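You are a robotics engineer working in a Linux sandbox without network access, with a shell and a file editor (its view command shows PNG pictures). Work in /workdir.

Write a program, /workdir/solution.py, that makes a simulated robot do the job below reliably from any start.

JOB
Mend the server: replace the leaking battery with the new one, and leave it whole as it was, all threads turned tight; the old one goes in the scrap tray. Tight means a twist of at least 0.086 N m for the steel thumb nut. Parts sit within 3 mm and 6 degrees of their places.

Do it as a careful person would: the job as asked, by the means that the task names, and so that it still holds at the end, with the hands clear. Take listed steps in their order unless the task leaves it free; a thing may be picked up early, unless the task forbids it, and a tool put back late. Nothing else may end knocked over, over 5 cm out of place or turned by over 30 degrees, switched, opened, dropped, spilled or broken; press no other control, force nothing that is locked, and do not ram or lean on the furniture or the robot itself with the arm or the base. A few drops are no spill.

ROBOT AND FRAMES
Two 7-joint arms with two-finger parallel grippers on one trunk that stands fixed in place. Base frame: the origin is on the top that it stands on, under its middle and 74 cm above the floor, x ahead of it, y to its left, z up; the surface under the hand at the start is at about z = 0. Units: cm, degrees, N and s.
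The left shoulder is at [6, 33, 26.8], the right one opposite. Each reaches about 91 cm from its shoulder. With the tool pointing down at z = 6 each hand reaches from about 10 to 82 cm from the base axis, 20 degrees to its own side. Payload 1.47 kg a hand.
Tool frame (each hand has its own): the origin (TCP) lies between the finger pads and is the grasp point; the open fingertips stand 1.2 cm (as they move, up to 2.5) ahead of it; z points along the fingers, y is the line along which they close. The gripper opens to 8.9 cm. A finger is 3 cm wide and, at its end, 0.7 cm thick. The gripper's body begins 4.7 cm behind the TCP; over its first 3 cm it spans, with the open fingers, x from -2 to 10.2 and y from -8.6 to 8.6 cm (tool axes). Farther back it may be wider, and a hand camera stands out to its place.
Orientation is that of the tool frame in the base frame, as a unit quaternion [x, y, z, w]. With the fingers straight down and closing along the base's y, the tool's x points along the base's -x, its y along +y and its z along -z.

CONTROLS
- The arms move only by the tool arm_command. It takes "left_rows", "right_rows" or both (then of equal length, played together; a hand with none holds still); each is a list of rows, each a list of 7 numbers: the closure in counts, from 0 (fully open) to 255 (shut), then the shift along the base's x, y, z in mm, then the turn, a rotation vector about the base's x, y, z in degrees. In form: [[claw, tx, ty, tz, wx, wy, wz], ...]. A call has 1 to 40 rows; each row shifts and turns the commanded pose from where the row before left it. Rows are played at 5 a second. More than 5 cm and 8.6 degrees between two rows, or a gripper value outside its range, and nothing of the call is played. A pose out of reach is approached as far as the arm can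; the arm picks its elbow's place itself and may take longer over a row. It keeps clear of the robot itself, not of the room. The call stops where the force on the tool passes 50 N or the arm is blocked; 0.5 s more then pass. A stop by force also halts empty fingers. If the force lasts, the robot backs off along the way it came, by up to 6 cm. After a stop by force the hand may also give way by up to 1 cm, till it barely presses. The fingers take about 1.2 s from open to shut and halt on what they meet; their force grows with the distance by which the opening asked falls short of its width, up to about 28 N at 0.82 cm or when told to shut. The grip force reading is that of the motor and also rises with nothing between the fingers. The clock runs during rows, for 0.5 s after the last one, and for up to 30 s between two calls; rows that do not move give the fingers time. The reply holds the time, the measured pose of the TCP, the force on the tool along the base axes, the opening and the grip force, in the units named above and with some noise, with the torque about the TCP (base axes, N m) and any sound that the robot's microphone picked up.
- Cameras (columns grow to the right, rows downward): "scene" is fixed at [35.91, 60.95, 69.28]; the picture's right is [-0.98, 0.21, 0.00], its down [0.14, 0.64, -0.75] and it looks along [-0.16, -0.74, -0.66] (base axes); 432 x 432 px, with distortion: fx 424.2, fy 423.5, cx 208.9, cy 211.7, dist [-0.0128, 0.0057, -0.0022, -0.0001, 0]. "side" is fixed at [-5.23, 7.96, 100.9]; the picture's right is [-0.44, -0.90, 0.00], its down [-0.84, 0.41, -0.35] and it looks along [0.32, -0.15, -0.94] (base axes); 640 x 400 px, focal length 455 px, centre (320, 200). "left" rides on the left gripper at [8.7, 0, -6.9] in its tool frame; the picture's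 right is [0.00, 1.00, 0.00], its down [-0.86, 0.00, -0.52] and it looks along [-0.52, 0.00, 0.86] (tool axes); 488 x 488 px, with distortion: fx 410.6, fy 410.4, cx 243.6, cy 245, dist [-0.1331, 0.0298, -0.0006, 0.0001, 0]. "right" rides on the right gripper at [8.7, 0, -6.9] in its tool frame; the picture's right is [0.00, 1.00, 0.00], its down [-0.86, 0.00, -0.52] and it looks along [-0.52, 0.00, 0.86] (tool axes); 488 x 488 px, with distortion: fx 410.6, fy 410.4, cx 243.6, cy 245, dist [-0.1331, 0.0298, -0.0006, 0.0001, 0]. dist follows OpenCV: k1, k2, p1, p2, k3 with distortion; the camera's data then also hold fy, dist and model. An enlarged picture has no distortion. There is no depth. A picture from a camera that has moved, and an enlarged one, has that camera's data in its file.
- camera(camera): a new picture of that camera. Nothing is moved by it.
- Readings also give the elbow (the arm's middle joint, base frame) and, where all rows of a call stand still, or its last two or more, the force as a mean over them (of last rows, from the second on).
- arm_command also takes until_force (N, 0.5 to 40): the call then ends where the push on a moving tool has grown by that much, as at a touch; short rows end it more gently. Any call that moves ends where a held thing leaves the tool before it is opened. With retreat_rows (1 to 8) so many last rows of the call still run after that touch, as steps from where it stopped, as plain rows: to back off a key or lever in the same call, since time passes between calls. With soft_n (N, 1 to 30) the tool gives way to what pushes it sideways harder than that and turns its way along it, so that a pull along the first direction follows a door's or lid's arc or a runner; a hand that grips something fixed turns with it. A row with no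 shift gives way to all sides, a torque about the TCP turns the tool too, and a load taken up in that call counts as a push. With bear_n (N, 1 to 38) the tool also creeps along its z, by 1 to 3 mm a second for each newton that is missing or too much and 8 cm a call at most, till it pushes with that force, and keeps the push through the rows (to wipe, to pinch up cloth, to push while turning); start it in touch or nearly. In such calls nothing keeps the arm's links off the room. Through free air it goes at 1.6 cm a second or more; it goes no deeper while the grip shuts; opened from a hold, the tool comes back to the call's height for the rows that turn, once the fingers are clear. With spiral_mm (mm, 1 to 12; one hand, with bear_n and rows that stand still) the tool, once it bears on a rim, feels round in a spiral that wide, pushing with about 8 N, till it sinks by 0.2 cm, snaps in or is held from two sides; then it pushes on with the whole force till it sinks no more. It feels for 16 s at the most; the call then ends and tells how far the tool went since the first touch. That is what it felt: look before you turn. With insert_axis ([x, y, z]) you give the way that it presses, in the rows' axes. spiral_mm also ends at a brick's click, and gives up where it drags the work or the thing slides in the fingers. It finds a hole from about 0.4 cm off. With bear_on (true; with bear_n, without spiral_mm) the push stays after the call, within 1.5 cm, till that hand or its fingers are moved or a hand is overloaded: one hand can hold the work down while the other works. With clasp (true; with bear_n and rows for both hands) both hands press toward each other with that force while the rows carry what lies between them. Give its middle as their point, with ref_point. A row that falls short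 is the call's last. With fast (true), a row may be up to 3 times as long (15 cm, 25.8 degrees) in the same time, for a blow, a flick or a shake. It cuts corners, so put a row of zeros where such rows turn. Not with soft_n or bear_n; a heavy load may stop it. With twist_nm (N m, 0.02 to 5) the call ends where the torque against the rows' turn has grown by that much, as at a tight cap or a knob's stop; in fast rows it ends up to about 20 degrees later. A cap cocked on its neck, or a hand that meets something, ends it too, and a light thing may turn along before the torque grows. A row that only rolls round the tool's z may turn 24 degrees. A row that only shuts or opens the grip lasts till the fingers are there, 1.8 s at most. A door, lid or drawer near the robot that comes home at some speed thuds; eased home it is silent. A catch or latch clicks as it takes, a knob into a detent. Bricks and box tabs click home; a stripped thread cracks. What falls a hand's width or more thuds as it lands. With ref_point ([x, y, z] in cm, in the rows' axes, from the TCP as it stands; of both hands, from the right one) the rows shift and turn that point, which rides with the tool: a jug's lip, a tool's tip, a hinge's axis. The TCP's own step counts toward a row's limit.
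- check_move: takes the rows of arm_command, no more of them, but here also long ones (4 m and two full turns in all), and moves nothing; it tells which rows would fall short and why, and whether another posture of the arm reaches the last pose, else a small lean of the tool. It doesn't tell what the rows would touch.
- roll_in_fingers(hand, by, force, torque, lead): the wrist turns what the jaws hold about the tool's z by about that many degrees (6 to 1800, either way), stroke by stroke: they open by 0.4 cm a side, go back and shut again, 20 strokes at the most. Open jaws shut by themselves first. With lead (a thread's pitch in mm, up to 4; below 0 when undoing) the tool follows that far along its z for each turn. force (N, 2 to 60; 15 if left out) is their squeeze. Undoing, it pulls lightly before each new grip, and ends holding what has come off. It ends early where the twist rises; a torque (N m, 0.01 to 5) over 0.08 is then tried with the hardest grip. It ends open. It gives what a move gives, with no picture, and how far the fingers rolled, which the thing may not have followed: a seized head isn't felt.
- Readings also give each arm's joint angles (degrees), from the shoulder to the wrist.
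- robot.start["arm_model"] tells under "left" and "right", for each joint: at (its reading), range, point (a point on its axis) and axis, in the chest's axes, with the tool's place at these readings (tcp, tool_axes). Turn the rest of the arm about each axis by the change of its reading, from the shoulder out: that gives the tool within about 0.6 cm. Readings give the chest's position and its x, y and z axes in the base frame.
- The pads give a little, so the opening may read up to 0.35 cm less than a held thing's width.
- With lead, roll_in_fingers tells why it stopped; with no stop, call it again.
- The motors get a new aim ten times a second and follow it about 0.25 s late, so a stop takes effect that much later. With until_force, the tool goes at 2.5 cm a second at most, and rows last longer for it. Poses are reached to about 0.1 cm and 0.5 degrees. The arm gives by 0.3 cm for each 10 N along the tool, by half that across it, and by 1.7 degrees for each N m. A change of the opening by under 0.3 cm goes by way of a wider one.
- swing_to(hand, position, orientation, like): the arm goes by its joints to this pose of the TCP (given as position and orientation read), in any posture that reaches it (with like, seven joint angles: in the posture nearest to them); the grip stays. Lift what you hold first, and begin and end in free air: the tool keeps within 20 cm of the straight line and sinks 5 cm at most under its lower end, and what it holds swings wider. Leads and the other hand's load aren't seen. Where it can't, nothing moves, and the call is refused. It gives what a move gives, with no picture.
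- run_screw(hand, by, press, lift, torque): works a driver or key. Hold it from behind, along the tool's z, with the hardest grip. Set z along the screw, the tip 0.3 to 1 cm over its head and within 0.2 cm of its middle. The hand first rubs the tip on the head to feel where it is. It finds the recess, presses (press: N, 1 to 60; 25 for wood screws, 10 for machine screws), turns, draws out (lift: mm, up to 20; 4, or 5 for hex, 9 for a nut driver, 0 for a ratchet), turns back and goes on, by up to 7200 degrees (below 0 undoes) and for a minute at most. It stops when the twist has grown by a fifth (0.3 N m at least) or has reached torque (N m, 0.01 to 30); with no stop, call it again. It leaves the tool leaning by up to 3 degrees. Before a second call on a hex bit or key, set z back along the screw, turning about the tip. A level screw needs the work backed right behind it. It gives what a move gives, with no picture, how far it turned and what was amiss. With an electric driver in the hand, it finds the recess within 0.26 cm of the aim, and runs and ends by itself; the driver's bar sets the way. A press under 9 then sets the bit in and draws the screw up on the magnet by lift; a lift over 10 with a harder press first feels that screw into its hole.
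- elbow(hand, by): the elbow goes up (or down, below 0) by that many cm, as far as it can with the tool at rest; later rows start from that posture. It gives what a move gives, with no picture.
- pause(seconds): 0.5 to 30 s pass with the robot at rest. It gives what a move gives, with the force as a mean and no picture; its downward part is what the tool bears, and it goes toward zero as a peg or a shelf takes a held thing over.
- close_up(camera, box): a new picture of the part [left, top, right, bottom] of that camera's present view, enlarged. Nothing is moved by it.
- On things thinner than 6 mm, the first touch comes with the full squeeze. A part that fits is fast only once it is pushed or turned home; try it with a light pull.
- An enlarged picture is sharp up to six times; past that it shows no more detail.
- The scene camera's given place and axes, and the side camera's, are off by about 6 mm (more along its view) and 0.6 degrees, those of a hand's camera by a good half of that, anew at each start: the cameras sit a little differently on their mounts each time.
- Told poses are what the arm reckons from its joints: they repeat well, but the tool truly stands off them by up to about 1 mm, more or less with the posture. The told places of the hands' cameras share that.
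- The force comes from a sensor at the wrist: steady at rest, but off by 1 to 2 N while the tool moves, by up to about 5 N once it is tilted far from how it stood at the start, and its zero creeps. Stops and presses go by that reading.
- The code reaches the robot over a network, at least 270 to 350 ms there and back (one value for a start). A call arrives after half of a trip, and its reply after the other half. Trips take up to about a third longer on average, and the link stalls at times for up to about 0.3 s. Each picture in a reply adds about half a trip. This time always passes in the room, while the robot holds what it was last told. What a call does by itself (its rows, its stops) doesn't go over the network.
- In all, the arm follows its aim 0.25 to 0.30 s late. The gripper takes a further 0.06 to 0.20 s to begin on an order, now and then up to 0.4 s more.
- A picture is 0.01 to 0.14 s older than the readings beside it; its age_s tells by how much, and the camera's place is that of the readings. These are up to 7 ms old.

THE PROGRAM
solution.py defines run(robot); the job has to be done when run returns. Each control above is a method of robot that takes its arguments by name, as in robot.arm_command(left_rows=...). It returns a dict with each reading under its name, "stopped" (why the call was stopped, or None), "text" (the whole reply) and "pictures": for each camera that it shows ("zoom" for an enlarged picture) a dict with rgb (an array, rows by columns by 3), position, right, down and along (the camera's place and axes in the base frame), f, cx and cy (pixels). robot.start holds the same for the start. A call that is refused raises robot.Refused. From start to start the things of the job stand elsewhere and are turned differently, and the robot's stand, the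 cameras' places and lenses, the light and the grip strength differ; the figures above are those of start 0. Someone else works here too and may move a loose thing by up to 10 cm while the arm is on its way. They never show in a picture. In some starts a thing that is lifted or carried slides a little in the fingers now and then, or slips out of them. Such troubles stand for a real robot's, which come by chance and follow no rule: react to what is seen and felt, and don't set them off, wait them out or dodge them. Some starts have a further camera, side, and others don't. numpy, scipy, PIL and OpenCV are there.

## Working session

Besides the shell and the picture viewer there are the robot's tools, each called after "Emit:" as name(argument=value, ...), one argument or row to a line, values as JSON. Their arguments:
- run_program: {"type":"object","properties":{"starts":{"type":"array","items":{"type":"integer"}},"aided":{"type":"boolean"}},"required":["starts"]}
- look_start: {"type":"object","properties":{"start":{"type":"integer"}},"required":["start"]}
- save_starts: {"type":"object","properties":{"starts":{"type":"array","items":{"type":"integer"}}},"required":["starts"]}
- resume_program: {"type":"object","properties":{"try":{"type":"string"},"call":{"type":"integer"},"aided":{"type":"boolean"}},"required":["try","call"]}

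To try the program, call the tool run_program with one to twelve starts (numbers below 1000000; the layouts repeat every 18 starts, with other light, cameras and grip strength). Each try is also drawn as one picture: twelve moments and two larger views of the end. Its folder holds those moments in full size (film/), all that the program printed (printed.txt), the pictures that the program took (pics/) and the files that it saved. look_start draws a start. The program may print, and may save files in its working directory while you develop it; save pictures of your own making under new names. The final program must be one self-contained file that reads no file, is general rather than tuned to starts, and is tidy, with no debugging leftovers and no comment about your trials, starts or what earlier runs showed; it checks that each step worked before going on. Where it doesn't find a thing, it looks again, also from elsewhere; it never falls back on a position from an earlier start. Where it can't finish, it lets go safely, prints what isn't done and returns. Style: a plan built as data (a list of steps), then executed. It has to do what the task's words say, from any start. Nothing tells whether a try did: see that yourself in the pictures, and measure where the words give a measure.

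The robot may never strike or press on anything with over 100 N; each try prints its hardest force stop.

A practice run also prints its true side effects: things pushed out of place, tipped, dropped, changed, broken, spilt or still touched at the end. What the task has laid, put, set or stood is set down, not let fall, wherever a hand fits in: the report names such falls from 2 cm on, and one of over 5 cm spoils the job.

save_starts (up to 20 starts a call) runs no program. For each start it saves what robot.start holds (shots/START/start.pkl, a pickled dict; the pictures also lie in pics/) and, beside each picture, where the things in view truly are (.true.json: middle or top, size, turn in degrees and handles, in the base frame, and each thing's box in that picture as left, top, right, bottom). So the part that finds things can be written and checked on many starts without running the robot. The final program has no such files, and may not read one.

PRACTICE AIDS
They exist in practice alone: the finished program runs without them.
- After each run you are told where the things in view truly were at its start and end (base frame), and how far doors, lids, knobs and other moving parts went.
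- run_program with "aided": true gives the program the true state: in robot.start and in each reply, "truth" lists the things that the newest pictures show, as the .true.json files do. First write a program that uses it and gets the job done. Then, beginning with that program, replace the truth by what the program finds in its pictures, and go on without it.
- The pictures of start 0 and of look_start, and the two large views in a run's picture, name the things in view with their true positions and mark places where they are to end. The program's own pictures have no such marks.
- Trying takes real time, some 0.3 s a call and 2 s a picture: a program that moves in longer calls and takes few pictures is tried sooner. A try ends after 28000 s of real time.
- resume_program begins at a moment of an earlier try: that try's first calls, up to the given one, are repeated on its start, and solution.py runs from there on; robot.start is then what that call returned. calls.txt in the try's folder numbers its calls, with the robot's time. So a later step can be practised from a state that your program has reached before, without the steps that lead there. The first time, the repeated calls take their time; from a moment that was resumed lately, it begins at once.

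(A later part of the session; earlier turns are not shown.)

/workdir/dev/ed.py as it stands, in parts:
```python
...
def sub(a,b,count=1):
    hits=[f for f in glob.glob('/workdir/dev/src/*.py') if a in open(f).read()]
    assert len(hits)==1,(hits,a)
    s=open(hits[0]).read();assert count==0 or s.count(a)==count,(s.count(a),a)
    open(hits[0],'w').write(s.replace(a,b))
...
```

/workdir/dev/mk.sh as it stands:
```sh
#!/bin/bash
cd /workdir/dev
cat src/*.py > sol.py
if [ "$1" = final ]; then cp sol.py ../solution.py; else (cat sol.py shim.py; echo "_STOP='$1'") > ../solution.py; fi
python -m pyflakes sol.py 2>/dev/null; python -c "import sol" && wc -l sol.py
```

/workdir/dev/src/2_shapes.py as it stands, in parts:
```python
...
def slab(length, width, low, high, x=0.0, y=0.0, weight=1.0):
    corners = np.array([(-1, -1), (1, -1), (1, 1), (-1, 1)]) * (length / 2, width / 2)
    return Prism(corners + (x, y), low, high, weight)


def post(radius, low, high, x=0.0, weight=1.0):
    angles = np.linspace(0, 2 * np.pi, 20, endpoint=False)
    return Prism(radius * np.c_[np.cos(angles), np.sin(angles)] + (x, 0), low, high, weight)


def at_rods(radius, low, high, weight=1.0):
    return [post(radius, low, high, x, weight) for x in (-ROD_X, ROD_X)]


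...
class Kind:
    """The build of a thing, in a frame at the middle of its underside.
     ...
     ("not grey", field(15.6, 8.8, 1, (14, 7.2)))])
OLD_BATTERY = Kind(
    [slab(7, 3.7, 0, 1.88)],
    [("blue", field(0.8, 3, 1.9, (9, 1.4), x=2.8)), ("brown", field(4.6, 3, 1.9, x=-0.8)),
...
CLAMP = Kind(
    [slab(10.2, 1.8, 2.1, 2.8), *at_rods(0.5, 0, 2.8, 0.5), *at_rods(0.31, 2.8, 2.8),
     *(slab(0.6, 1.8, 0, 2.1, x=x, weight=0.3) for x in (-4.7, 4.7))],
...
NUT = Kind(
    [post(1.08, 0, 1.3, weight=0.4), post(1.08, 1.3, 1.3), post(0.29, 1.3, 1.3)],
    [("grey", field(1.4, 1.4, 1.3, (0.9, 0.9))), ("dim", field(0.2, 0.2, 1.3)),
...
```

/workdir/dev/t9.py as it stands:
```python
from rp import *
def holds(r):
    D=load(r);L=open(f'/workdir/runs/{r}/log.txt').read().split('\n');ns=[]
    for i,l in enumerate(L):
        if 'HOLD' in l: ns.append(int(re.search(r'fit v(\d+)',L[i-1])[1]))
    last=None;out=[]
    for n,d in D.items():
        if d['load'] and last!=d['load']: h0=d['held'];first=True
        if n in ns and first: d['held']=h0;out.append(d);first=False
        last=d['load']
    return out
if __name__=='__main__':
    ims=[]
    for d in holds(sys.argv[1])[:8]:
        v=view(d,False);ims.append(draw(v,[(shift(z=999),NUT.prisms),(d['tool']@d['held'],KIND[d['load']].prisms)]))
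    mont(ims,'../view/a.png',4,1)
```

```bash
cd /workdir/dev; sed -n 1,380p src/5_job.py
```

```text
# ---------------------------------------------------------------------------- the job

AGREES = 0.42
FINGER_ROOM = 1.4
GENTLE_PACE = 0.15
SEATED = 0.25
TIGHT = 0.14
SWEEP_STEP = 10.0
BEARING_DOWN = 0.18
NUT_OPENING = NUT.width + 0.9

PARTS = [
    ("server", BASE, None),
    ("scrap tray", TRAY, None),
    ("new battery", NEW_BATTERY, shift(z=1)),
    ("leaking battery", OLD_BATTERY, shift(z=1)),
    ("battery clamp", CLAMP, shift(z=1)),
    ("main board", MAIN_BOARD, shift(z=3.8)),
    ("drive board", DRIVE_BOARD, shift(z=6)),
    ("cover", COVER, shift(z=1)),
    ("left nut", NUT, shift(-ROD_X, 0, 7.8)),
    ("right nut", NUT, shift(ROD_X, 0, 7.8)),
]

Choice = namedtuple("Choice", "cost stance grip goal")


class Job:
    def __init__(self, robot):
        self.robot = robot
        self.arms = [Arm(robot, side) for side in ("right", "left")]
        self.stances = [Stance(arm, flip) for flip in (0, 1, -1) for arm in self.arms]
        self.stance, self.view = None, None
        self.bench = Bench(self.arms)
        self.parts = {name: Part(name, kind, seat) for name, kind, seat in PARTS}
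        self.server, self.tray, self.spare, *built_in = self.parts.values()
        for part in built_in:
            part.join(self.server)

    @property
    def arm(self):
        return self.stance.arm

    # ---- getting about

    def standing(self, *but):
        return [part for part in self.parts.values() if part.place is not None and not part.host
                and part is not self.arm.load and part not in but]

    def relief(self, *but):
        return self.bench.relief(self.standing(*but))

    def envelope(self):
        points = hand_points(self.arm.opening)
        if self.arm.load:
            points = np.r_[points, apply(self.arm.held, self.arm.load.kind.footprint)]
        return points

    def hover(self, pose):
        """The lowest pose over the given one that is clear of everything."""
        return shift(z=max(self.bench.overlap(self.relief(), pose, self.envelope(), 1) + 1.5, 2)) @ pose

    def awkwardness(self, stance, poses, opening, relief, lift=0.0):
        """The cost of working at these poses: strain on the arm, and things in the hand's way."""
        limit = self.bench.right_limit
        strain = np.maximum(stance.strain(poses, limit), stance.strain(shift(z=lift) @ poses, limit))
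        relief, points = np.maximum(relief, self.bench.columns), hand_points(opening)
        return (strain + 20 * (self.bench.overlap(relief, poses, points, 0)).clip(0, 2)
                + (self.bench.overlap(relief, poses, points, 2)).clip(0, 1))

    def way_to(self, pose):
        """The poses that lead there, a row apart, over whatever stands between."""
        arm = self.arm
        route = self.stance.route(arm.aim, pose)
        needed = np.minimum(self.bench.overlap(self.relief(), route, self.envelope(), 1) + 1.5, HIGH)
        if arm.load:
            needed = ndimage.maximum_filter1d(needed, 3)
            needed[[0, -1]] = np.maximum(needed[[0, -1]], (arm.aim[2, 3], pose[2, 3]))
            steps = np.arange(len(route))
            route[:, 2, 3] = (needed - 2.5 * abs(steps - steps[:, None])).max(1)
        else:
            route[:, 2, 3] = np.maximum(np.linspace(arm.aim[2, 3], pose[2, 3], len(route)), needed.max())
        return arm.line(*route, pose)

    def travel(self, pose):
        path = self.way_to(pose)
        self.require(path)
        self.arm.play(path)

    def require(self, path):
        if not self.arm.reaches(path):
            self.stance.balks.append(path[-1])
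            raise Setback(f"the {self.arm.side} arm cannot reach there")

    def adopt(self, stance):
        if stance is not self.stance:
            self.travel(self.stance.gate)
            if stance.arm is not self.arm:
                self.arm.park()
            stance.swing(stance.gate)
            self.stance = stance

    def change_cost(self, stance):
        return 0.8 * (stance is not self.stance) + 0.5 * (not stance.arm.calibrated) + 2.5 * stance.flipped

    # ---- looking

    def view_from(self, pose):
        arm = self.arm
        if not arm.load:
            arm.set_fingers(WIDE_OPEN)
        self.travel(pose)
        self.view = arm.picture()
        if arm.load:
            for prism in arm.load.prisms:
                self.view.mask(apply(arm.tool @ arm.held, prism.corners), 6)
        self.bench.carve(self.view)
        return self.view

    def panorama(self):
        """Views of the whole bench from high up, with both hands."""
        views = []
        for stance in self.stances[:2]:
            self.adopt(stance)
            for radius, bearing, way in ((EASY_REACH, 45, -1), (36, 5, 1)):
                bearing, way = bearing * self.arm.inward, way * self.arm.inward
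                for pose in stance.pose(radius, bearing, HIGH, way * around(110, 55)):
                    if np.isfinite(stance.strain(pose, self.bench.right_limit)):
                        views.append(self.view_from(pose))
        return views

    def ring(self, stance, thing, height, ahead):
        """The poses round a thing, facing it from above, that a stance can take, in their order."""
        poses = hanging(*thing.pose[:2, 3], height, np.arange(0, 360, 15)) @ shift(x=ahead)
        bearing = stance.polar(thing.pose)[1]
        poses = np.array([spin(bearing) @ shift(x=out) @ spin(-bearing) @ poses for out in (0, -4, 4, -8, 8)])
        usable = ((self.awkwardness(stance, poses, WIDE_OPEN, self.relief()) < 3)
                  & (self.bench.overlap(self.relief(), poses, self.envelope(), 2) < -1.5))
        poses = poses[usable.argmax(0), range(poses.shape[1])][usable.any(0)]
        return sorted(poses, key=lambda pose: stance.polar(pose)[3])

    def views_from(self, poses, count):
        """Views from so many of the poses, spread evenly, as far as the arm gets to them."""
        views = []
        for index in np.unique(np.linspace(0, len(poses) - 1, min(count, len(poses))).round()):
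            if self.arm.reaches(self.way_to(poses[int(index)])):
                views.append(self.view_from(poses[int(index)]))
        return views

    def recognise(self, views, thing, centre, radius):
        """Find a thing in the views and note its place; False if it is not there."""
        twins = [part.pose for part in self.standing(thing) if part.kind is thing.kind]
        guesses = [guess for guess in sightings(views, thing, centre, radius)
                   if self.bench.is_open(guess) and not any(near(guess, twin, 1.5, 180) for twin in twins)]
        found = []
        for guess in guesses[:4]:
            top = apply(guess, thing.kind.footprint + UP * thing.height)
            ranked = sorted(views, key=lambda view: -view.shows(top).mean() ** 2
                            / norm(view.pose[:3, 3] - guess[:3, 3]))
            found += [match([view], thing, guess, 1.2) for view in ranked[:3]]
        pose, share = max(found, key=lambda result: result[1], default=(None, 0))
        if share < AGREES:
            return False
        if thing.place is not None and abs(wrap(yaw_of(pose) - yaw_of(thing.place))) > 90:
            pose = pose @ spin(180)
        thing.place, thing.lost = pose, False
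        return True

    def find(self, thing):
        """Look for a thing round where it was, and failing that, all over the bench."""
        stances = [self.stance] if self.arm.load else self.stances
        self.adopt(max(stances, key=lambda stance: min(len(self.ring(stance, thing, 27, 7)), 6)
                       - self.change_cost(stance)))
        views = self.views_from(self.ring(self.stance, thing, 27, 7), 4)
        if views and self.recognise(views, thing, thing.pose[:2, 3], 15):
            return
        if self.arm.load:
            self.lay_aside(self.arm.load)
        if not self.recognise(self.panorama(), thing, thing.pose[:2, 3], 45):
            raise Setback(f"the {thing.name} is nowhere to be seen")

    def vantage(self, thing, pose):
        """A pose near the given one from which the camera sees the thing past fingers and load."""
        arm = self.arm
        offsets = grid((0, -3, -6, -9, 3, 6), (0, -4, 4, -8, 8, -12, 12), (0, -3, -7))
        poses = self.hover(pose) @ upright(*offsets.T, 0)
        sight = View(self.robot.start["pictures"][arm.side], arm.mount)
        sight.told = arm.camera
        for corners in finger_corners(arm.opening if arm.load else WIDE_OPEN):
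            sight.mask(corners, 6)
        for prism in arm.load.prisms if arm.load else ():
            sight.mask(apply(arm.held, prism.corners), 6)
        points = apply(thing.pose, np.concatenate([prism.edges[::7, :3] for prism in thing.prisms]))
        clear = cv2.blur(sight.clear, (41, 41), borderType=cv2.BORDER_CONSTANT)
        shown = sample(clear, sight.project(apply(inv(poses), points))).mean(1)
        relief = self.relief()
        cost = (0.1 * self.awkwardness(self.stance, poses, arm.opening, relief) - shown
                + 0.1 * (self.bench.overlap(relief, poses, self.envelope(), 1) + 1.4).clip(0)
                + 0.012 * norm(offsets, axis=1))
        return self.hover(shift(z=-2) @ poses[cost.argmin()])

    def inspect(self, thing, pose):
        """Measure where exactly a thing stands, from near the pose at which it is to be worked on."""
        views = [self.view_from(self.vantage(thing, pose))]
        found, share = match(views, thing, thing.pose, 0.8 if thing.examined else 1.6)
        if share < AGREES or likeness(views, thing, found) < 0.15:
            thing.lost = True
            raise Setback(f"the {thing.name} is not where it was")
        thing.place = found
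        settle_facing(views, thing)

    def calibrate(self, thing):
        """Learn how the camera truly sits on the hand, from views all round a thing."""
        arm = self.arm
        if arm.calibrated:
            return
        views = (self.views_from(self.ring(self.stance, thing, thing.height + 13, 7), 3)
                 + self.views_from(self.ring(self.stance, thing, thing.height + 4, -1)[::-1], 4))
        alone = [match([view], thing, thing.pose, 1.5, LEVEL) for view in views]
        views = [view for view, (_, share) in zip(views, alone) if share > 0.3]
        poses = [pose for pose, share in alone if share > 0.3]
        if len(views) >= 4:
            rows = np.concatenate([np.c_[np.eye(3, 2), -view.told[:3, :3]] for view in views])
            solved = np.linalg.lstsq(rows, np.ravel([pose[:3, 3] for pose in poses]), rcond=0.05)[0]
            for view in views:
                view.mount = shift(*solved[2:])
            pose = upright(*solved[:2], 0, yaw_of(poses[-1]))
            pose, share = fit(views, thing.prisms, pose, (1, 1, 0.001, 0.1, 0.1, 5, *MOUNT_SLACK),
                              reaches=(9, 7, 5, 4, 3, 2, 2))
            if share > AGREES:
                thing.place = pose
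                settle_facing(views, thing)
                arm.mount, arm.calibrated = views[0].mount, True
                return
        thing.lost = True
        raise Setback(f"the views of the {thing.name} do not agree")

    def measure_hold(self):
        """See how the load sits in the fingers: it may have sunk or tipped between them."""
        arm, part = self.arm, self.arm.load
        views = [arm.picture()]
        before = arm.tool @ arm.held
        pinch = arm.tool @ shift(z=fingertip(arm.opening) - 0.5)
        pivot = inv(before) @ pinch
        found = [fit(views, part.prisms, before, IN_FINGERS, pivot=pivot)]
        for tips in [[0]] if part.kind.round else [[0], around(20, 15 / part.kind.size[0])]:
            slides = grid([0], [0], span(-0.3, 1.2, 0.06), [0], tips, [0])
            guess = best_trial(views, part.prisms, before,
                               [pinch @ twist(slide) @ inv(pivot) for slide in slides])
            if not any(near(guess @ pivot, pose @ pivot, 0.14, 2.5) for pose, _ in [(before, 0), *found]):
                pose, share = fit(views, part.prisms, guess, IN_FINGERS, pivot=pivot)
                found.append((pose, share - 0.08 * (len(tips) > 1)))
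        pose, _ = max(found, key=lambda fitted: fitted[1] - abs((inv(pinch) @ fitted[0] @ pivot)[0, 3]))
        arm.held = inv(arm.tool) @ pose

    # ---- choosing

    def spots(self, part):
        """Free places on the bench for a part, and what speaks against each."""
        relief = np.maximum(self.relief(part), self.bench.columns)
        free = ndimage.distance_transform_edt(relief == 0)
        centre = self.server.pose[:2, 3]
        x, y, yaw = grid(span(4, 52, 2), centre[1] + around(44, 2), range(0, 360, 30)).T
        poses = upright(x, y, 0, yaw)[y > self.bench.right_limit + 3]
        room = self.bench.lookup(free, apply(poses, part.kind.footprint)).min(1)
        wanted = 12 if part.height > 5 else 6
        cost = 0.3 * (wanted - room).clip(0) + 0.06 * norm(poses[:, :2, 3] - centre, axis=1)
        return poses[room >= 3], cost[room >= 3]

    def options(self, part, poses, host):
        """For each stance and grip, the cost of handling the part at each of the poses."""
        arm, relief = self.arm, self.relief(part, host)
        lift = part.kind.entry + 2 if host is self.server else 9
        ways = itertools.product(self.stances, part.kind.grips)
        return [(stance, grip, self.awkwardness(stance, poses @ grip, part.kind.width + FINGER_ROOM,
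                                                relief, max(lift, 5)))
                for stance, grip in ([(self.stance, inv(arm.held))] if arm.load is part else ways)]

    def choose(self, part, goals, costs, host=None):
        """The least awkward way to take the part from where it is to one of the goals."""
        taking = self.options(part, part.pose, part.host)
        choices = [Choice(np.inf, None, None, None)]
        for (stance, grip, take), (_, _, put) in zip(taking, self.options(part, goals, host)):
            total = costs + put + (0 if self.arm.load is part else take + self.change_cost(stance))
            if len(total):
                choices.append(Choice(total.min(), stance, grip, goals[total.argmin()]))
        return min(choices, key=lambda choice: choice.cost)

    def fetch(self, part, goals, costs, host=None):
        """Take a part up so that it can be put at one of the goals, and tell which.

        If no single grip serves for that, the part is first set down where another one does.
        """
        choice = self.choose(part, goals, costs, host)
        if choice.cost > 9 and host:
            load, self.arm.load = self.arm.load, None
            spots, spot_costs = self.spots(part)
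            onward = np.min([take + put.min() for (_, _, take), (_, _, put) in
                             zip(self.options(part, spots, None), self.options(part, goals, host))], 0)
            self.arm.load = load
            relay = self.choose(part, spots, spot_costs + onward + 5)
            if relay.cost < choice.cost:
                self.pick(part, relay)
                self.set_down(part, relay.goal)
                choice = self.choose(part, goals, costs, host)
        if not choice.stance:
            raise Setback(f"no arm can bring the {part.name} to its place")
        self.pick(part, choice)
        return choice.goal

    # ---- handling

    def grasp(self, part, pose):
        arm = self.arm
        arm.set_fingers(part.kind.width + FINGER_ROOM)
        self.travel(self.hover(pose))
        self.require(arm.line(pose))
        arm.settle(at_height(pose, part.pose[2, 3] + part.height + 3))
        if arm.go(pose, pace=0.4, until_force=2 * TOUCH):
            raise Setback(f"the fingers met something on their way to the {part.name}")
        arm.fingers(0)
        if abs(arm.opening - part.kind.width) > 0.35:
            raise Setback(f"the fingers missed the {part.name}")

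    def pick(self, part, choice):
        if self.arm.load is part:
            return
        self.adopt(choice.stance)
        arm, host, before = self.arm, part.host, part.pose
        self.calibrate(host or part)
        self.inspect(host or part, before @ choice.grip)
        if not near(before, part.pose, 3, 15):
            raise Setback(f"the {part.name} lies differently")
        self.grasp(part, part.pose @ choice.grip)
        grasped = arm.aim
        part.leave()
        along, _, depth = (inv(arm.tool) @ part.pose @ choice.grip)[:3, 3]
        arm.load, arm.held = part, shift(along, 0, depth) @ inv(choice.grip)
        if arm.go(shift(z=part.kind.entry + 0.5 if host else 0.5) @ grasped, pace=0.4, until_force=5):
            arm.go(grasped, pace=GENTLE_PACE, until_force=2 * TOUCH)
            arm.load = None
            if host:
                part.join(host)
            raise Setback(f"the {part.name} sticks")

    def lower(self, goal, above, force=TOUCH):
        """Lower the load to that height over its goal, or until it touches; gives its height."""
        arm = self.arm
        arm.go(shift(z=above) @ goal @ inv(arm.held), pace=GENTLE_PACE, until_force=force)
        return arm.load.pose[2, 3] - goal[2, 3]

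    def poise(self, goal, above):
        """Bring the load exactly over its goal, allowing for how it sits in the fingers."""
        arm = self.arm
        self.travel(self.hover(goal @ inv(arm.held)))
        self.measure_hold()
        self.require(arm.line(goal @ inv(arm.held)))
        arm.settle(shift(z=above) @ goal @ inv(arm.held))

    def release(self, opening):
        arm = self.arm
        arm.load = None
        arm.fingers(min(opening, WIDE_OPEN))
        arm.go(at_height(arm.aim, min(self.hover(arm.aim)[2, 3], HIGH)))

    def set_down(self, part, goal):
        self.poise(goal, 3.2 if goal[2, 3] > 0.1 else 2.2)
        if abs(self.lower(goal, -0.9)) > 0.6:
            self.bench.heights[self.bench.under(part, 0)] += 2
            raise Setback(f"the {part.name} did not come to rest at the right height")
        part.place, part.undone = goal, 0.0
        self.release(part.kind.width + FINGER_ROOM)

    def insert(self, part, seat, depth):
        """Lower the load into the server until it rests at that height over the seat."""
        arm = self.arm
        for _ in range(2):
            self.inspect(self.server, self.server.pose @ seat @ inv(arm.held))
            goal = self.server.pose @ seat
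            self.poise(goal, max(part.kind.entry, part.height - 1.8) + 0.4)
```

```bash
cd /workdir/dev; sed -n 381,900p src/5_job.py
```

```text
            height = self.lower(goal, depth - 0.45)
            for radius in (0.15, 0.3):
                if height > depth + SEATED:
                    arm.feel_round(radius)
                    height = self.lower(at_height(part.pose, goal[2, 3]), depth - 0.45, 2 * TOUCH)
            if abs(height - depth) <= SEATED:
                return
            arm.go(self.hover(arm.aim), pace=0.5)
        self.lay_aside(part)
        raise Setback(f"the {part.name} does not go into the server")

    def sits(self, part):
        """Look whether a part sits in its place in the server."""
        self.inspect(self.server, at_height(self.arm.aim, 0))
        rest = self.server.kind.prisms + [prism for other in self.server.stack if other is not part
                                          for prism in other.seated]
        pose, share = fit([self.view], part.prisms, part.pose, (0.1, 0.1, 0.1, 1, 1, 2),
                          [(self.server.pose, rest)])
        return share > 0.3 and near(pose, part.pose, 0.25, 4)

    # ---- nuts

    def sweep(self, stance, nut):
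        """The longest run of hand turns that are free at a nut, clockwise end first, and its cost."""
        radius, bearing, height, _ = stance.polar(
            self.server.pose @ nut.seat @ shift(z=nut.undone) @ NUT.grips[0])
        poses = stance.pose(radius, bearing, height, around(150, SWEEP_STEP))
        cost = self.awkwardness(stance, poses, NUT.width + FINGER_ROOM, self.relief(self.server), 5)
        runs, count = ndimage.label(cost < 6)
        if not count:
            return poses[:0], np.inf
        run = runs == np.bincount(runs)[1:].argmax() + 1
        return poses[run], np.median(cost[run]) + 60 / run.sum()

    def stroke(self, nut, way):
        """The pose to begin turning a nut at (way is 1 to undo it), and how far the hand can turn."""
        poses = list(self.sweep(self.stance, nut)[0][::way])
        while poses and not self.arm.reaches(self.way_to(poses[0])):
            del poses[0]
        while poses and not self.arm.reaches(self.way_to(poses[0]) + poses):
            del poses[-1]
        if len(poses) < 6:
            self.stance.balks += poses
            raise Setback(f"the {self.arm.side} hand has no room to turn the {nut.name}")
        return poses[0], SWEEP_STEP * (len(poses) - 1)

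    def take_hold(self, nut, way):
        """Grip a nut on its rod, ready to turn it that way; gives the angle of a stroke."""
        self.adopt(min(self.stances, key=lambda stance: self.sweep(stance, nut)[1]
                       + self.change_cost(stance)))
        self.calibrate(self.server)
        pose, angle = self.stroke(nut, way)
        grip = inv(nut.pose) @ pose
        self.inspect(self.server, pose @ spin(-20 * way))
        self.grasp(nut, nut.pose @ grip)
        return angle

    def turns_tight(self):
        """Grip the nut and turn it on in small steps; True once the measured twist is high enough.

        The hand bears down a little meanwhile, so that the server does not turn along.
        """
        arm = self.arm

        def twist_after(angle):
            arm.go(arm.aim @ spin(angle))
            return arm.torque[2]

        zero = np.mean([twist_after(0) for _ in range(3)])
        arm.fingers(0)
        arm.go(shift(z=-BEARING_DOWN) @ arm.aim)
        twists, tight = [], False
        while not tight and len(twists) < 20 and (len(twists) < 10 or np.mean(twists[-4:]) > 0.04):
            twists.append(twist_after(3) - zero)
            tight = sum(twists[-2:]) / 2 > TIGHT or sum(twists[-5:]) / 5 > 0.8 * TIGHT
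        arm.go(shift(z=BEARING_DOWN) @ arm.aim)
        arm.fingers(NUT_OPENING)
        return tight

    def comes_off(self):
        """Pull lightly at the gripped nut; if its thread holds it, go back."""
        gripping = self.arm.aim
        held = self.arm.go(shift(z=0.7) @ gripping, pace=0.08, until_force=2.5)
        if held:
            self.arm.go(gripping)
        return not held

    # ---- the steps

    def survey(self):
        if not self.stance:
            for stance in self.stances[1::-1]:
                stance.swing(stance.pose(EASY_REACH, stance.polar(stance.arm.tool)[1], HIGH, 0))
                if stance is not self.stances[0]:
                    stance.arm.park()
            self.stance = self.stances[0]
        views = self.panorama()
        for thing in (self.server, self.tray, self.spare):
            if not self.recognise(views, thing, (25, 0), 70):
                raise Setback(f"the {thing.name} is nowhere to be seen")
            self.bench.heights[self.bench.under(thing, 2 + thing.height / 4)] = 0
        self.adopt(min(self.stances, key=lambda stance: self.change_cost(stance) + min(
            self.sweep(stance, self.parts[nut])[1] for nut in NUTS)))
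        self.calibrate(self.server)

    def unscrew(self, nut):
        stroke = self.take_hold(nut, 1)
        arm, turned = self.arm, nut.undone / THREAD_LEAD * 360
        while turned < 2 * THREAD_ANGLE:
            rise = min(stroke / 360 * THREAD_LEAD, THREAD_LENGTH - nut.undone)
            arm.roll(0, stroke, rise)
            turned, nut.undone = turned + stroke, nut.undone + rise
            if abs(arm.opening - NUT.width) > 0.35:
                raise Setback(f"the fingers lost the {nut.name}")
            if turned > THREAD_ANGLE + 60 and self.comes_off():
                nut.leave()
                arm.load, arm.held = nut, inv(NUT.grips[0])
                arm.go(self.hover(shift(z=-2) @ arm.aim), pace=1)
                return
            arm.roll(NUT_OPENING, -stroke)
        raise Setback(f"the {nut.name} does not come off")

    def take_off(self, nut):
        if nut.host:
            self.unscrew(nut)
        self.lay_aside(nut)

    def lay_aside(self, part):
        self.set_down(part, self.fetch(part, *self.spots(part)))

    def scrap(self, part):
        x, yaw = grid((0, -1, 1), range(0, 360, 30)).T
        places = upright(x, 0, 0.3, yaw)
        goal = self.fetch(part, self.tray.pose @ places, 0.2 * abs(x) + 0.3 * (yaw % 180 > 0), self.tray)
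        place = inv(self.tray.pose) @ goal
        self.inspect(self.tray, goal @ inv(self.arm.held))
        self.set_down(part, self.tray.pose @ place)

    def put_in(self, part):
        if part.host and self.sits(part):
            return
        self.fetch(part, (self.server.pose @ part.seat)[None], np.zeros(1), self.server)
        self.insert(part, part.seat, 0)
        part.join(self.server)
        self.release(part.kind.width + FINGER_ROOM)
        if not self.sits(part):
            raise Setback(f"the {part.name} does not sit right")

    def start_nut(self, nut):
        seats = self.server.pose @ nut.seat @ spin(np.arange(0, 360, 30))
        self.fetch(nut, seats, np.zeros(len(seats)), self.server)
        arm = self.arm
        pose, angle = self.stroke(nut, -1)
        self.insert(nut, nut.seat @ spin(yaw_of(pose @ arm.held) - yaw_of(self.server.pose)), THREAD_LENGTH)
        turns = span(0, -angle, 8)
        axis = frame(origin=nut.pose[:3, 3])
        arm.play(list(axis @ upright(0, 0, turns / 360 * THREAD_LEAD - 0.04, turns) @ inv(axis) @ arm.aim),
                 twist_nm=0.12)
        if self.comes_off():
            self.lay_aside(nut)
            raise Setback(f"the thread has not taken the {nut.name}")
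        nut.join(self.server)
        nut.undone = THREAD_LENGTH - angle / 360 * THREAD_LEAD
        self.release(NUT_OPENING)

    def tighten(self, nut):
        stroke = self.take_hold(nut, -1)
        arm, start = self.arm, shift(z=-nut.undone) @ self.arm.aim
        for _ in range(int(2 * THREAD_ANGLE / stroke)):
            snug = arm.roll(0, -stroke, -min(stroke / 360 * THREAD_LEAD, nut.undone), twist_nm=0.09)
            turned = (yaw_of(start) - yaw_of(arm.tool) + 20) % 360 - 20
            nut.undone = max(nut.undone - turned / 360 * THREAD_LEAD, 0)
            if snug:
                arm.fingers(NUT_OPENING)
                arm.go(shift(z=nut.undone) @ start @ spin(turned))
            arm.roll(NUT_OPENING, turned)
            if snug:
                if self.turns_tight():
                    nut.undone = 0.0
                    self.release(NUT_OPENING)
                    if not self.sits(nut):
                        raise Setback(f"the {nut.name} is not down on the cover")
                    return
                arm.go(shift(z=nut.undone) @ start)
        raise Setback(f"the {nut.name} does not get tight")

    def put_on(self, nut):
        if not nut.host:
            self.start_nut(nut)
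        self.tighten(nut)

    def withdraw(self):
        self.travel(self.stance.gate)

    # ---- setbacks

    def recover(self):
        """Get the hand clear, and find whatever is no longer where it was."""
        if not self.stance:
            return
        if self.arm.load:
            self.arm.go(self.hover(shift(z=-2) @ self.arm.aim), pace=1)
        else:
            self.release(self.arm.opening + 0.9)
        for part in self.parts.values():
            if part.lost:
                self.find(part)

    def attempt(self, step):
        """Carry out a step, trying again after setbacks; gives the last of them if it fails."""
        trouble = None
        for _ in range(ATTEMPTS):
            try:
                if trouble:
                    self.recover()
                return step.action(self, *(self.parts[name] for name in step.parts))
            except (Setback, self.robot.Refused) as setback:
                trouble = setback
        return trouble

    def give_up(self):
        try:
            if self.stance and self.arm.load:
                self.lay_aside(self.arm.load)
            if self.stance:
                self.release(self.arm.opening + 0.9)
                self.withdraw()
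        except (Setback, self.robot.Refused) as setback:
            print(f"Could not clear up: {setback}.")


# ---------------------------------------------------------------------------- the plan

Step = namedtuple("Step", "words action parts", defaults=[()])

ATTEMPTS = 7
NUTS = ["left nut", "right nut"]
LAYERS = ["cover", "drive board", "main board", "battery clamp"]
PLAN = [
    Step("find the server, the new battery and the scrap tray", Job.survey),
    *(Step(f"unscrew the {nut} and lay it aside", Job.take_off, [nut]) for nut in NUTS),
    *(Step(f"lay the {layer} aside", Job.lay_aside, [layer]) for layer in LAYERS),
    Step("put the leaking battery in the scrap tray", Job.scrap, ["leaking battery"]),
    Step("put in the new battery", Job.put_in, ["new battery"]),
    *(Step(f"put back the {layer}", Job.put_in, [layer]) for layer in reversed(LAYERS)),
    *(Step(f"screw the {nut} on tight", Job.put_on, [nut]) for nut in NUTS),
    Step("take the hands clear", Job.withdraw),
]


def run(robot):
    job = Job(robot)
    for index, step in enumerate(PLAN):
        trouble = job.attempt(step)
        if trouble:
            job.give_up()
            print(f"Stopped: {trouble}. Not done: {'; '.join(left.words for left in PLAN[index:])}.")
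            return
    print("The server is mended.")
```

```bash
cd /workdir/dev; cat shim.py; echo ------; cat t10.py; echo -----; cat t11.py; echo ----; cat ed.py; cat sh.sh; cat rp.py; ls /workdir /workdir/tries | head -80
```

```text
# ======== dev shim
import time as _time, traceback as _tb, pickle as _pk, functools as _ft
np.set_printoptions(precision=2,suppress=True,linewidth=200)
_log=open('log.txt','w');_S={'n':0,'t':0,'pic':0}
def L(*a): _log.write(' '.join(str(x) for x in a)+'\n');_log.flush()
def _f(x):
    if isinstance(x,Part): return x.name
    if isinstance(x,Stance): return x.arm.side+('F' if x.flipped else 'N')
    if isinstance(x,np.ndarray) and x.shape==(4,4):
        z=x[:3,2]*np.sign(x[2,2]);return '<%.2f %.2f %.2f y%.1f t%.1f,%.1f>'%(*x[:3,3],yaw_of(x),*np.degrees(z[:2]))
    if isinstance(x,np.ndarray) and x.size>8: return 'arr%s'%(x.shape,)
    if isinstance(x,(float,np.floating)): return '%.2f'%x
    if isinstance(x,(list,tuple)): 
        if len(x) and isinstance(x[0],View): return 'v'+','.join(str(getattr(v,'n','?')) for v in x[:7])
        if len(x) and isinstance(x[0],Prism): return 'P%d'%len(x)
        return '('+' '.join(_f(y) for y in x[:4])+')'
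    return str(x)
def _wrap(owner,name,pre=False,nargs=9):
    fn=owner[name] if isinstance(owner,dict) else getattr(owner,name)
    k=0 if isinstance(owner,dict) else 1
    def w(*a,**kw):
        if pre: L(' >',name,*map(_f,a[k:k+nargs]))
        t=_time.process_time();r=fn(*a,**kw);t=_time.process_time()-t
        if not pre or r is not None: L(' =',name,*map(_f,a[k:k+nargs]),'->',_f(r),'(%.1fs)'%t if t>1 else '')
        return r
    if isinstance(owner,dict): owner[name]=w
    else: setattr(owner,name,w)
class _Proxy:
    def __init__(s,r): s.r=r;s.start=r.start;s.Refused=r.Refused
    def __getattr__(s,name):
        def call(**kw):
            _S['n']+=1
            try: r=getattr(s.r,name)(**kw)
            except Exception as e: L('  #%d'%_S['n'],name,'REFUSED',e,str(kw)[:300]);raise
            h=kw.get('hand') or kw.get('camera') or ('left' if 'left_rows' in kw else 'right')
            if name=='check_move':
                if 'fall short' in r['text']: L('  #%d'%_S['n'],'CHECK',r['text'][:400])
            elif 'time_s' in r:
                T=frame(Rotation.from_quat(r[h+'_orientation']).as_matrix(),r[h+'_position'])
                ex=[l for l in r['text'].split('\n') if l and not l.startswith(('left_','right_','chest','time_s','left joints','right joints','stopped','truth'))]
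                L('  #%d'%_S['n'],'t%.0f'%r['time_s'],name[:5],h[0],len(kw.get(h+'_rows',[])),{k:v for k,v in kw.items() if k in('until_force','twist_nm','bear_n','spiral_mm','soft_n')} or '',_f(T),'w',r[h+'_gripper_width'],'F',r[h+'_contact_force'],'Tz',r[h+'_torque'][2],'q',[round(a) for a in r[h+'_joint angles']],'el',[round(a) for a in r[h+'_elbow']],('STOP '+r['stopped'][8:110]) if r['stopped'] else '',ex or '')
            if name in('camera','close_up') and r.get('truth'):
                t=r['truth'];t=t['things'] if isinstance(t,dict) else t
                L('  #%d'%_S['n'],'truth',[(o['name'].split()[-2][:4]+o['name'].split()[-1][:4],o['centre'],o['yaw'],o['tilt']) for o in t if 'centre' in o and o['name'] not in ('server leaflet','coffee mug')])
            return r
        return call
_vi=View.__init__
def _vinit(s,*a,**k): _vi(s,*a,**k);s.n=_S['n']
View.__init__=_vinit
_ap=Arm.picture
def _picture(s):
    v=_ap(s);job=_S['job']
    st={p.name:(p.place,p.host and p.host.name,p.undone) for p in job.parts.values()}
    _pk.dump(dict(rgb=cv2.imencode('.png',v.rgb.astype(np.uint8))[1],told=v.told,mount=v.mount,focal=v.focal,centre=v.centre,lens=v.lens,tool=s.tool,opening=s.opening,side=s.side,cal=s.calibrated,load=s.load and s.load.name,held=s.held,parts=st,stack=[p.name for p in job.server.stack],n=_S['n']),_S['views']);_S['views'].flush()
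    return v
Arm.picture=_picture
for _n in ('sightings','colour_share'): _wrap(globals(),_n,nargs=3)
_wrap(globals(),'fit',nargs=3)
for _n in 'adopt find inspect calibrate grasp poise set_down insert recover give_up'.split():
    if hasattr(Job,_n): _wrap(Job,_n,True)
for _n in 'lower sits turns_tight take_hold'.split():
    if hasattr(Job,_n): _wrap(Job,_n)
_wrap(Job,'choose',nargs=1)
_mh=Job.measure_hold
def _mhold(s,*a):
    b=s.arm.held;r=_mh(s,*a);L(' = HOLD',s.arm.load.name,_f(b),'change',gap(b,s.arm.held),r);return r
Job.measure_hold=_mhold
def _sinit(s,*a): Exception.__init__(s,*a);L('!! SETBACK',*a);_S.setdefault('sb',[]).append('#%d %s'%(_S['n'],a[0]))
Setback.__init__=_sinit
_at=Job.attempt
def _attempt(s,step):
    _S['job']=s;L('== STEP',step.words,'call',_S['n'])
    r=_at(s,step)
    _pk.dump((s.bench.heights,s.bench.mat),open('bench.pkl','wb'))
    if step.action is Job.survey: _pk.dump((s.bench.heights,s.bench.mat),open('bench0.pkl','wb'));L('limit',s.bench.right_limit)
    L('mounts',[untwist(a.mount) for a in s.arms]) if step.action is Job.withdraw else 0
    if _STOP and _STOP in step.words: raise SystemExit
    return r
Job.attempt=_attempt
_run=run
def run(robot):
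    _S['views']=open('views.pkl','wb');t=_time.time()
    try: _run(_Proxy(robot))
    except SystemExit: pass
    except Exception: L(_tb.format_exc());print(_tb.format_exc()[-600:])
    print('setbacks:',_S.get('sb',[])[:12],'cpu %.0f wall %.0f'%(_time.process_time(),_time.time()-t))
------
from t9 import *
for r in sys.argv[1:]:
    for d in holds(r):
        J=job(d);a=J.arm;h=a.held.copy();g=min(a.load.kind.grips,key=lambda g:norm(gap(inv(g),h)[3:]));o=(h@g)[:3,3];a.held=h=shift(o[0],0,o[2])@inv(g)
        a.picture=lambda:view(d,False);sh=[];ff=sol.fit
        def f2(*a,**k): r=ff(*a,**k);sh.append(round(r[1],2));return r
        sol.fit=f2;J.measure_hold();sol.fit=ff
        print(r[4:],d['n'],d['load'][-8:],gap(h,a.held),*sh)
-----
from t9 import *
ims=[]
for r,n,box in (('018_start14',369,(190,90,320,220)),('018_start14',369,(190,358,320,488)),('018_start9',372,(190,90,320,220)),('018_start14',532,(190,270,320,400)),('018_start14',313,(124,190,384,450)),('018_start9',472,(100,40,360,300)),('018_start9',581,(190,270,320,400)),('018_start14',340,(124,190,384,450))):
    d=[d for d in holds(r) if d['n']==n][0];v=view(d,False);k=488/(box[2]-box[0]);K=KIND[d['load']]
    o=draw(v,[(shift(z=999),NUT.prisms),(d['tool']@shift(y=-d['held'][1,3]-.03)@d['held'],K.prisms)],k);b=(np.array(box)*k).astype(int);ims.append(o[b[1]:b[3],b[0]:b[2]])
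mont(ims,'../view/a.png',4,.85)
----
import glob
def sub(a,b,count=1):
    hits=[f for f in glob.glob('/workdir/dev/src/*.py') if a in open(f).read()]
    assert len(hits)==1,(hits,a)
    s=open(hits[0]).read();assert count==0 or s.count(a)==count,(s.count(a),a)
    open(hits[0],'w').write(s.replace(a,b))
def between(a,b,new):
    hits=[f for f in glob.glob('/workdir/dev/src/*.py') if a in open(f).read()]
    assert len(hits)==1,(hits,a)
    s=open(hits[0]).read();assert s.count(a)==1,a;i=s.index(a);j=s.index(b,i+1) if b else len(s)
    open(hits[0],'w').write(s[:i]+new+s[j:])
#!/bin/bash
./lg.sh "$@" | sed 's/ q \[[^]]*\] el \[[^]]*\] */ /; s/STOP in row/STOP/; s/(\(left\|right\) hand)//' | cut -c1-${C:-130}
import pickle,sys,time
from util import *
import sol
from sol import *
np.set_printoptions(precision=2,suppress=True,linewidth=200)
def load(run):
    out={}
    with open(f'/workdir/runs/{run}/views.pkl','rb') as f:
        while True:
            try: d=pickle.load(f)
            except Exception: break
            out[d['n']]=d
    return out
class FR:
    start=start(0)
    class Refused(Exception): pass
def job(d,run=None):
    J=Job(FR);J.stance=J.stances[d['side']=='left']
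    J.server.stack=[J.parts[n] for n in d['stack']]
    for n,(pl,h,u) in d['parts'].items():
        p=J.parts[n];p.place=pl;p.host=h and J.parts[h];p.undone=u
    a=J.arm;a.mount=d['mount'];a.calibrated=d['cal'];a.tool=a.aim=d['tool'];a.opening=d['opening'];a.load=d['load'] and J.parts[d['load']];a.held=d['held']
    if run: J.bench.heights,J.bench.mat=pickle.load(open(f'/workdir/runs/{run}/bench.pkl','rb'))
    return J
KIND={n:k for n,k,s in PARTS}
def view(d,load=True):
    T=d['told']
    v=View(dict(rgb=cv2.imdecode(d['rgb'],1),right=T[:3,0],down=T[:3,1],along=T[:3,2],position=T[:3,3],f=d['focal'][0],fy=d['focal'][1],cx=d['centre'][0],cy=d['centre'][1],dist=d['lens']),d['mount'])
    for c in finger_corners(d['opening']): v.mask(apply(d['tool'],c),3 if d['cal'] else 20)
    if load and d['load']:
        for p in KIND[d['load']].prisms: v.mask(apply(d['tool']@d['held'],p.corners),6)
    v.n=d['n'];return v
def draw(v,items,k=1):
    o=cv2.resize(v.rgb.astype(np.uint8),None,fx=k,fy=k,interpolation=cv2.INTER_CUBIC)
    for (pose,prisms),col in zip(items,[(255,0,0),(0,255,255),(255,0,255),(255,255,0)]*5):
        for u in v.outline(pose,prisms)[2]: cv2.circle(o,tuple(int(a) for a in np.round(((u+.5)*k-.5)*16)),14,col,-1,cv2.LINE_AA,4)
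    return o
def f(x):
    z=x[:3,2]*np.sign(x[2,2]);return '<%.2f %.2f %.2f y%.1f t%.1f,%.1f>'%(*x[:3,3],yaw_of(x),*np.degrees(z[:2]))
def chart(J):
    h=J.relief();o=cv2.applyColorMap((h*8).clip(0,255).astype(np.uint8),cv2.COLORMAP_JET)[...,::-1].copy();o[h==0]=(230,200,150);o[(h==0)&J.bench.mat]=(150,200,150)
    return cv2.resize(o[::-1,::-1],None,fx=2,fy=2,interpolation=cv2.INTER_NEAREST)
import re,ast
SHORT={'server':'servbase','scrap tray':'scratray','new battery':'newbatt','leaking battery':'leakbatt','battery clamp':'battclam','main board':'mainboar','drive board':'drivboar','cover':'servcove','left nut':'thumnut','right nut':'thumnut'}
MID={'server':4.35,'scrap tray':1.5,'new battery':.96,'leaking battery':.98,'battery clamp':1.4,'main board':1.1,'drive board':.8,'cover':4.73,'left nut':.66,'right nut':.66}
def truths(run):
    out={}
    for l in open(f'/workdir/runs/{run}/log.txt'):
        m=re.match(r'  #(\d+) truth (.*)',l)
        if m: out[int(m[1])]=ast.literal_eval(m[2])
    return out
def tr(T,name,pose):
    c=[t for t in T if t[0]==SHORT[name]]
    return min(c,key=lambda t:norm(t[1]-pose[:3,3])) if c else None
/workdir:
dev
pics
runs
shots
solution.py
start0
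viewls: cannot access '/workdir/tries': No such file or directory
```

```bash
cd /workdir/dev; python t10.py 018_start{0,9,14} > /tmp/before.txt 2>&1
python - <<'E'
from ed import *
sub("[slab(10.2, 1.8, 2.1, 2.8), *at_rods(0.5, 0, 2.8, 0.5),","[slab(9.95, 1.8, 2.1, 2.8), *at_rods(0.54, 0, 2.8, 0.5),")
sub("[post(1.08, 0, 1.3, weight=0.4), post(1.08, 1.3, 1.3), post(0.29, 1.3, 1.3)]","[post(1.09, 0.28, 1.3, weight=0.4), post(1.09, 1.3, 1.3), post(0.31, 1.3, 1.3),\n     post(0.6, 0, 0.28, weight=0)]")
sub("""OLD_BATTERY = Kind(
    [slab(7, 3.7, 0, 1.88)],""","""OLD_BATTERY = Kind(
    [slab(6.88, 3.62, 0.06, 1.86)],""")
E
./mk.sh ""; python t10.py 018_start{0,9,14} > /tmp/after.txt 2>&1; paste -d'|' <(cut -c1-80 /tmp/before.txt) <(cut -d' ' -f4- /tmp/after.txt | cut -c1-70)
```

```text
1488 sol.py
start0 129 left nut [-0.03  0.   -0.    0.    0.    0.  ] 0.24|nut [-0.03  0.01 -0.    0.    0.    0.  ] 0.24
start0 169 ight nut [ 0.01 -0.04  0.   -0.   -0.    0.01] 0.6|nut [ 0.01 -0.04  0.   -0.    0.    0.  ] 0.64
start0 191 cover [-0.05 -0.06 -0.    0.03  0.   -0.01] 0.73|[-0.05 -0.06 -0.    0.03  0.   -0.01] 0.73
start0 212 ve board [-0.02 -0.04  0.    0.   -0.   -0.21] 0.54|board [-0.02 -0.04  0.    0.   -0.   -0.21] 0.54
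start0 234 in board [-0.02 -0.04  0.    0.01  0.    0.41] 0.59|board [-0.02 -0.04  0.    0.01  0.    0.41] 0.59
start0 254 ry clamp [-0.03 -0.06 -0.    0.   -0.    0.16] 0.45|clamp [-0.01 -0.06 -0.   -0.01 -0.    0.24] 0.51
start0 278  battery [ 0.04  0.   -0.18  0.01  2.14  0.04] 0.16 0.5|battery [-0.04 -0.04 -0.    0.   -0.    0.03] 0.57
start0 302  battery [-0.01 -0.05 -0.   -0.   -0.    0.02] 0.46|battery [-0.01 -0.05 -0.   -0.   -0.    0.02] 0.46
start0 357 ry clamp [-0.01 -0.03 -0.   -0.    0.    0.23] 0.36|clamp [-0.01 -0.04  0.    0.    0.    0.09] 0.46
start0 446 in board [-0.05 -0.04 -0.    0.03  0.   -0.03] 0.43|board [-0.05 -0.04 -0.    0.03  0.   -0.03] 0.43
start0 517 ve board [ 0.03 -0.03  0.   -0.01 -0.   -0.07] 0.44|board [ 0.03 -0.03  0.   -0.01 -0.   -0.07] 0.44
start0 545 cover [-0.02 -0.08 -0.    0.03  0.   -0.07] 0.67|[-0.02 -0.08 -0.    0.03  0.   -0.07] 0.67
start0 618 left nut [-0.02 -0.03 -0.   -0.   -0.    0.  ] 0.45|nut [-0.02 -0.03 -0.    0.   -0.    0.  ] 0.46
start0 688 ight nut [ 0.02 -0.01  0.   -0.    0.   -0.  ] 0.42|nut [ 0.01 -0.02  0.   -0.    0.   -0.  ] 0.48
start9 114 left nut [ 0.06 -0.01  0.    0.    0.   -0.  ] 0.62|nut [ 0.06 -0.03  0.   -0.    0.   -0.  ] 0.76
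start9 152 ight nut [ 0.03 -0.01  0.   -0.    0.    0.  ] 0.54|nut [ 0.03 -0.03  0.   -0.    0.   -0.  ] 0.58
start9 174 cover [ 0.01 -0.03  0.    0.01 -0.   -0.26] 0.76|[ 0.01 -0.03  0.    0.01 -0.   -0.26] 0.76
start9 249 ve board [ 0.01 -0.03  0.   -0.01 -0.   -0.1 ] 0.58|board [ 0.01 -0.03  0.   -0.01 -0.   -0.1 ] 0.58
start9 271 in board [ 0.1  -0.04  0.    0.02 -0.   -0.03] 0.53 0.37|board [ 0.1  -0.04  0.    0.02 -0.   -0.03] 0.53 0.37
start9 293 ry clamp [ 0.02 -0.03  0.    0.    0.   -0.16] 0.28|clamp [-0.02 -0.03 -0.   -0.   -0.   -0.13] 0.24
start9 319  battery [ 0.02  0.02  0.    0.   -0.   -0.08] 0.52 0.54|battery [ 0.02 -0.01  0.18  0.   -0.   -0.24] 0.15 0.66
start9 343  battery [ 0.   -0.04  0.   -0.    0.   -0.11] 0.58|battery [ 0.   -0.04  0.   -0.    0.   -0.11] 0.58
start9 372 ry clamp [-0.11 -0.03  0.36  0.   -2.5  -0.06] 0.14 0.27 0.48|clamp [-0.11 -0.04  0.36  0.   -2.48 -0.18] 0.15 0.46
start9 400 in board [ 0.06 -0.01  0.    0.02 -0.   -0.26] 0.49|board [ 0.06 -0.01  0.    0.02 -0.   -0.26] 0.49
start9 429 ve board [ 0.02 -0.04  0.48 -0.   -0.   -0.09] 0.29 0.5|board [ 0.02 -0.04  0.48 -0.   -0.   -0.09] 0.29 0.5
start9 472 cover [ 0.15  0.    0.18 -0.01  1.13 -0.36] 0.4 0.49|[ 0.15  0.    0.18 -0.01  1.13 -0.36] 0.4 0.49
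start9 507 left nut [ 0. -0.  0.  0.  0. -0.] 0.59|nut [ 0.01 -0.01  0.   -0.    0.    0.  ] 0.66
start9 581 ight nut [ 0.02  0.01  0.    0.   -0.    0.  ] 0.2|nut [ 0.03  0.    0.    0.   -0.   -0.  ] 0.23
start14 161 left nut [-0.03 -0.03 -0.   -0.   -0.    0.  ] 0.58|nut [-0.03 -0.04 -0.   -0.   -0.   -0.  ] 0.65
start14 200 ight nut [-0.01 -0.03 -0.    0.    0.    0.  ] 0.6|nut [-0.01 -0.05 -0.   -0.    0.   -0.  ] 0.79
start14 221 cover [ 0.   -0.07 -0.    0.03  0.   -0.1 ] 0.64|[ 0.   -0.07 -0.    0.03  0.   -0.1 ] 0.64
start14 241 ve board [ 0.02 -0.04  0.   -0.   -0.   -0.2 ] 0.59|board [ 0.02 -0.04  0.   -0.   -0.   -0.2 ] 0.59
start14 268 in board [ 0.   -0.02  0.    0.03 -0.   -0.13] 0.58 0.6|board [ 0.   -0.02  0.    0.03 -0.   -0.13] 0.58 0.6
start14 289 ry clamp [ 0.01 -0.03 -0.    0.01 -0.   -0.01] 0.37|clamp [ 0.03 -0.03  0.   -0.01 -0.    0.06] 0.55
start14 313  battery [ 0.03 -0.01 -0.18  0.01  2.14  0.19] 0.21 0.5|battery [-0.04  0.01 -0.   -0.    0.   -0.02] 0.49
start14 340  battery [-0.06 -0.03 -0.    0.   -0.   -0.03] 0.74|battery [-0.06 -0.03 -0.    0.   -0.   -0.03] 0.74
start14 369 ry clamp [ 0.02 -0.03  0.    0.   -0.    0.18] 0.29|clamp [ 0.03 -0.03  0.   -0.   -0.    0.13] 0.34
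start14 400 in board [ 0.11 -0.03  0.    0.03 -0.    0.01] 0.71 0.49|board [ 0.11 -0.03  0.    0.03 -0.    0.01] 0.71 0.49
start14 429 ve board [ 0.03 -0.04  0.    0.02  0.    0.03] 0.58|board [ 0.03 -0.04  0.    0.02  0.    0.03] 0.58
start14 497 cover [-0.03 -0.05 -0.    0.02 -0.   -0.08] 0.77|[-0.03 -0.05 -0.    0.02 -0.   -0.08] 0.77
start14 532 left nut [-0.03  0.   -0.    0.    0.    0.  ] 0.28|nut [-0.05 -0.   -0.   -0.    0.    0.  ] 0.36
start14 613 ight nut [-0.03 -0.02 -0.   -0.    0.    0.  ] 0.57|nut [-0.05 -0.03 -0.   -0.   -0.    0.01] 0.57
```

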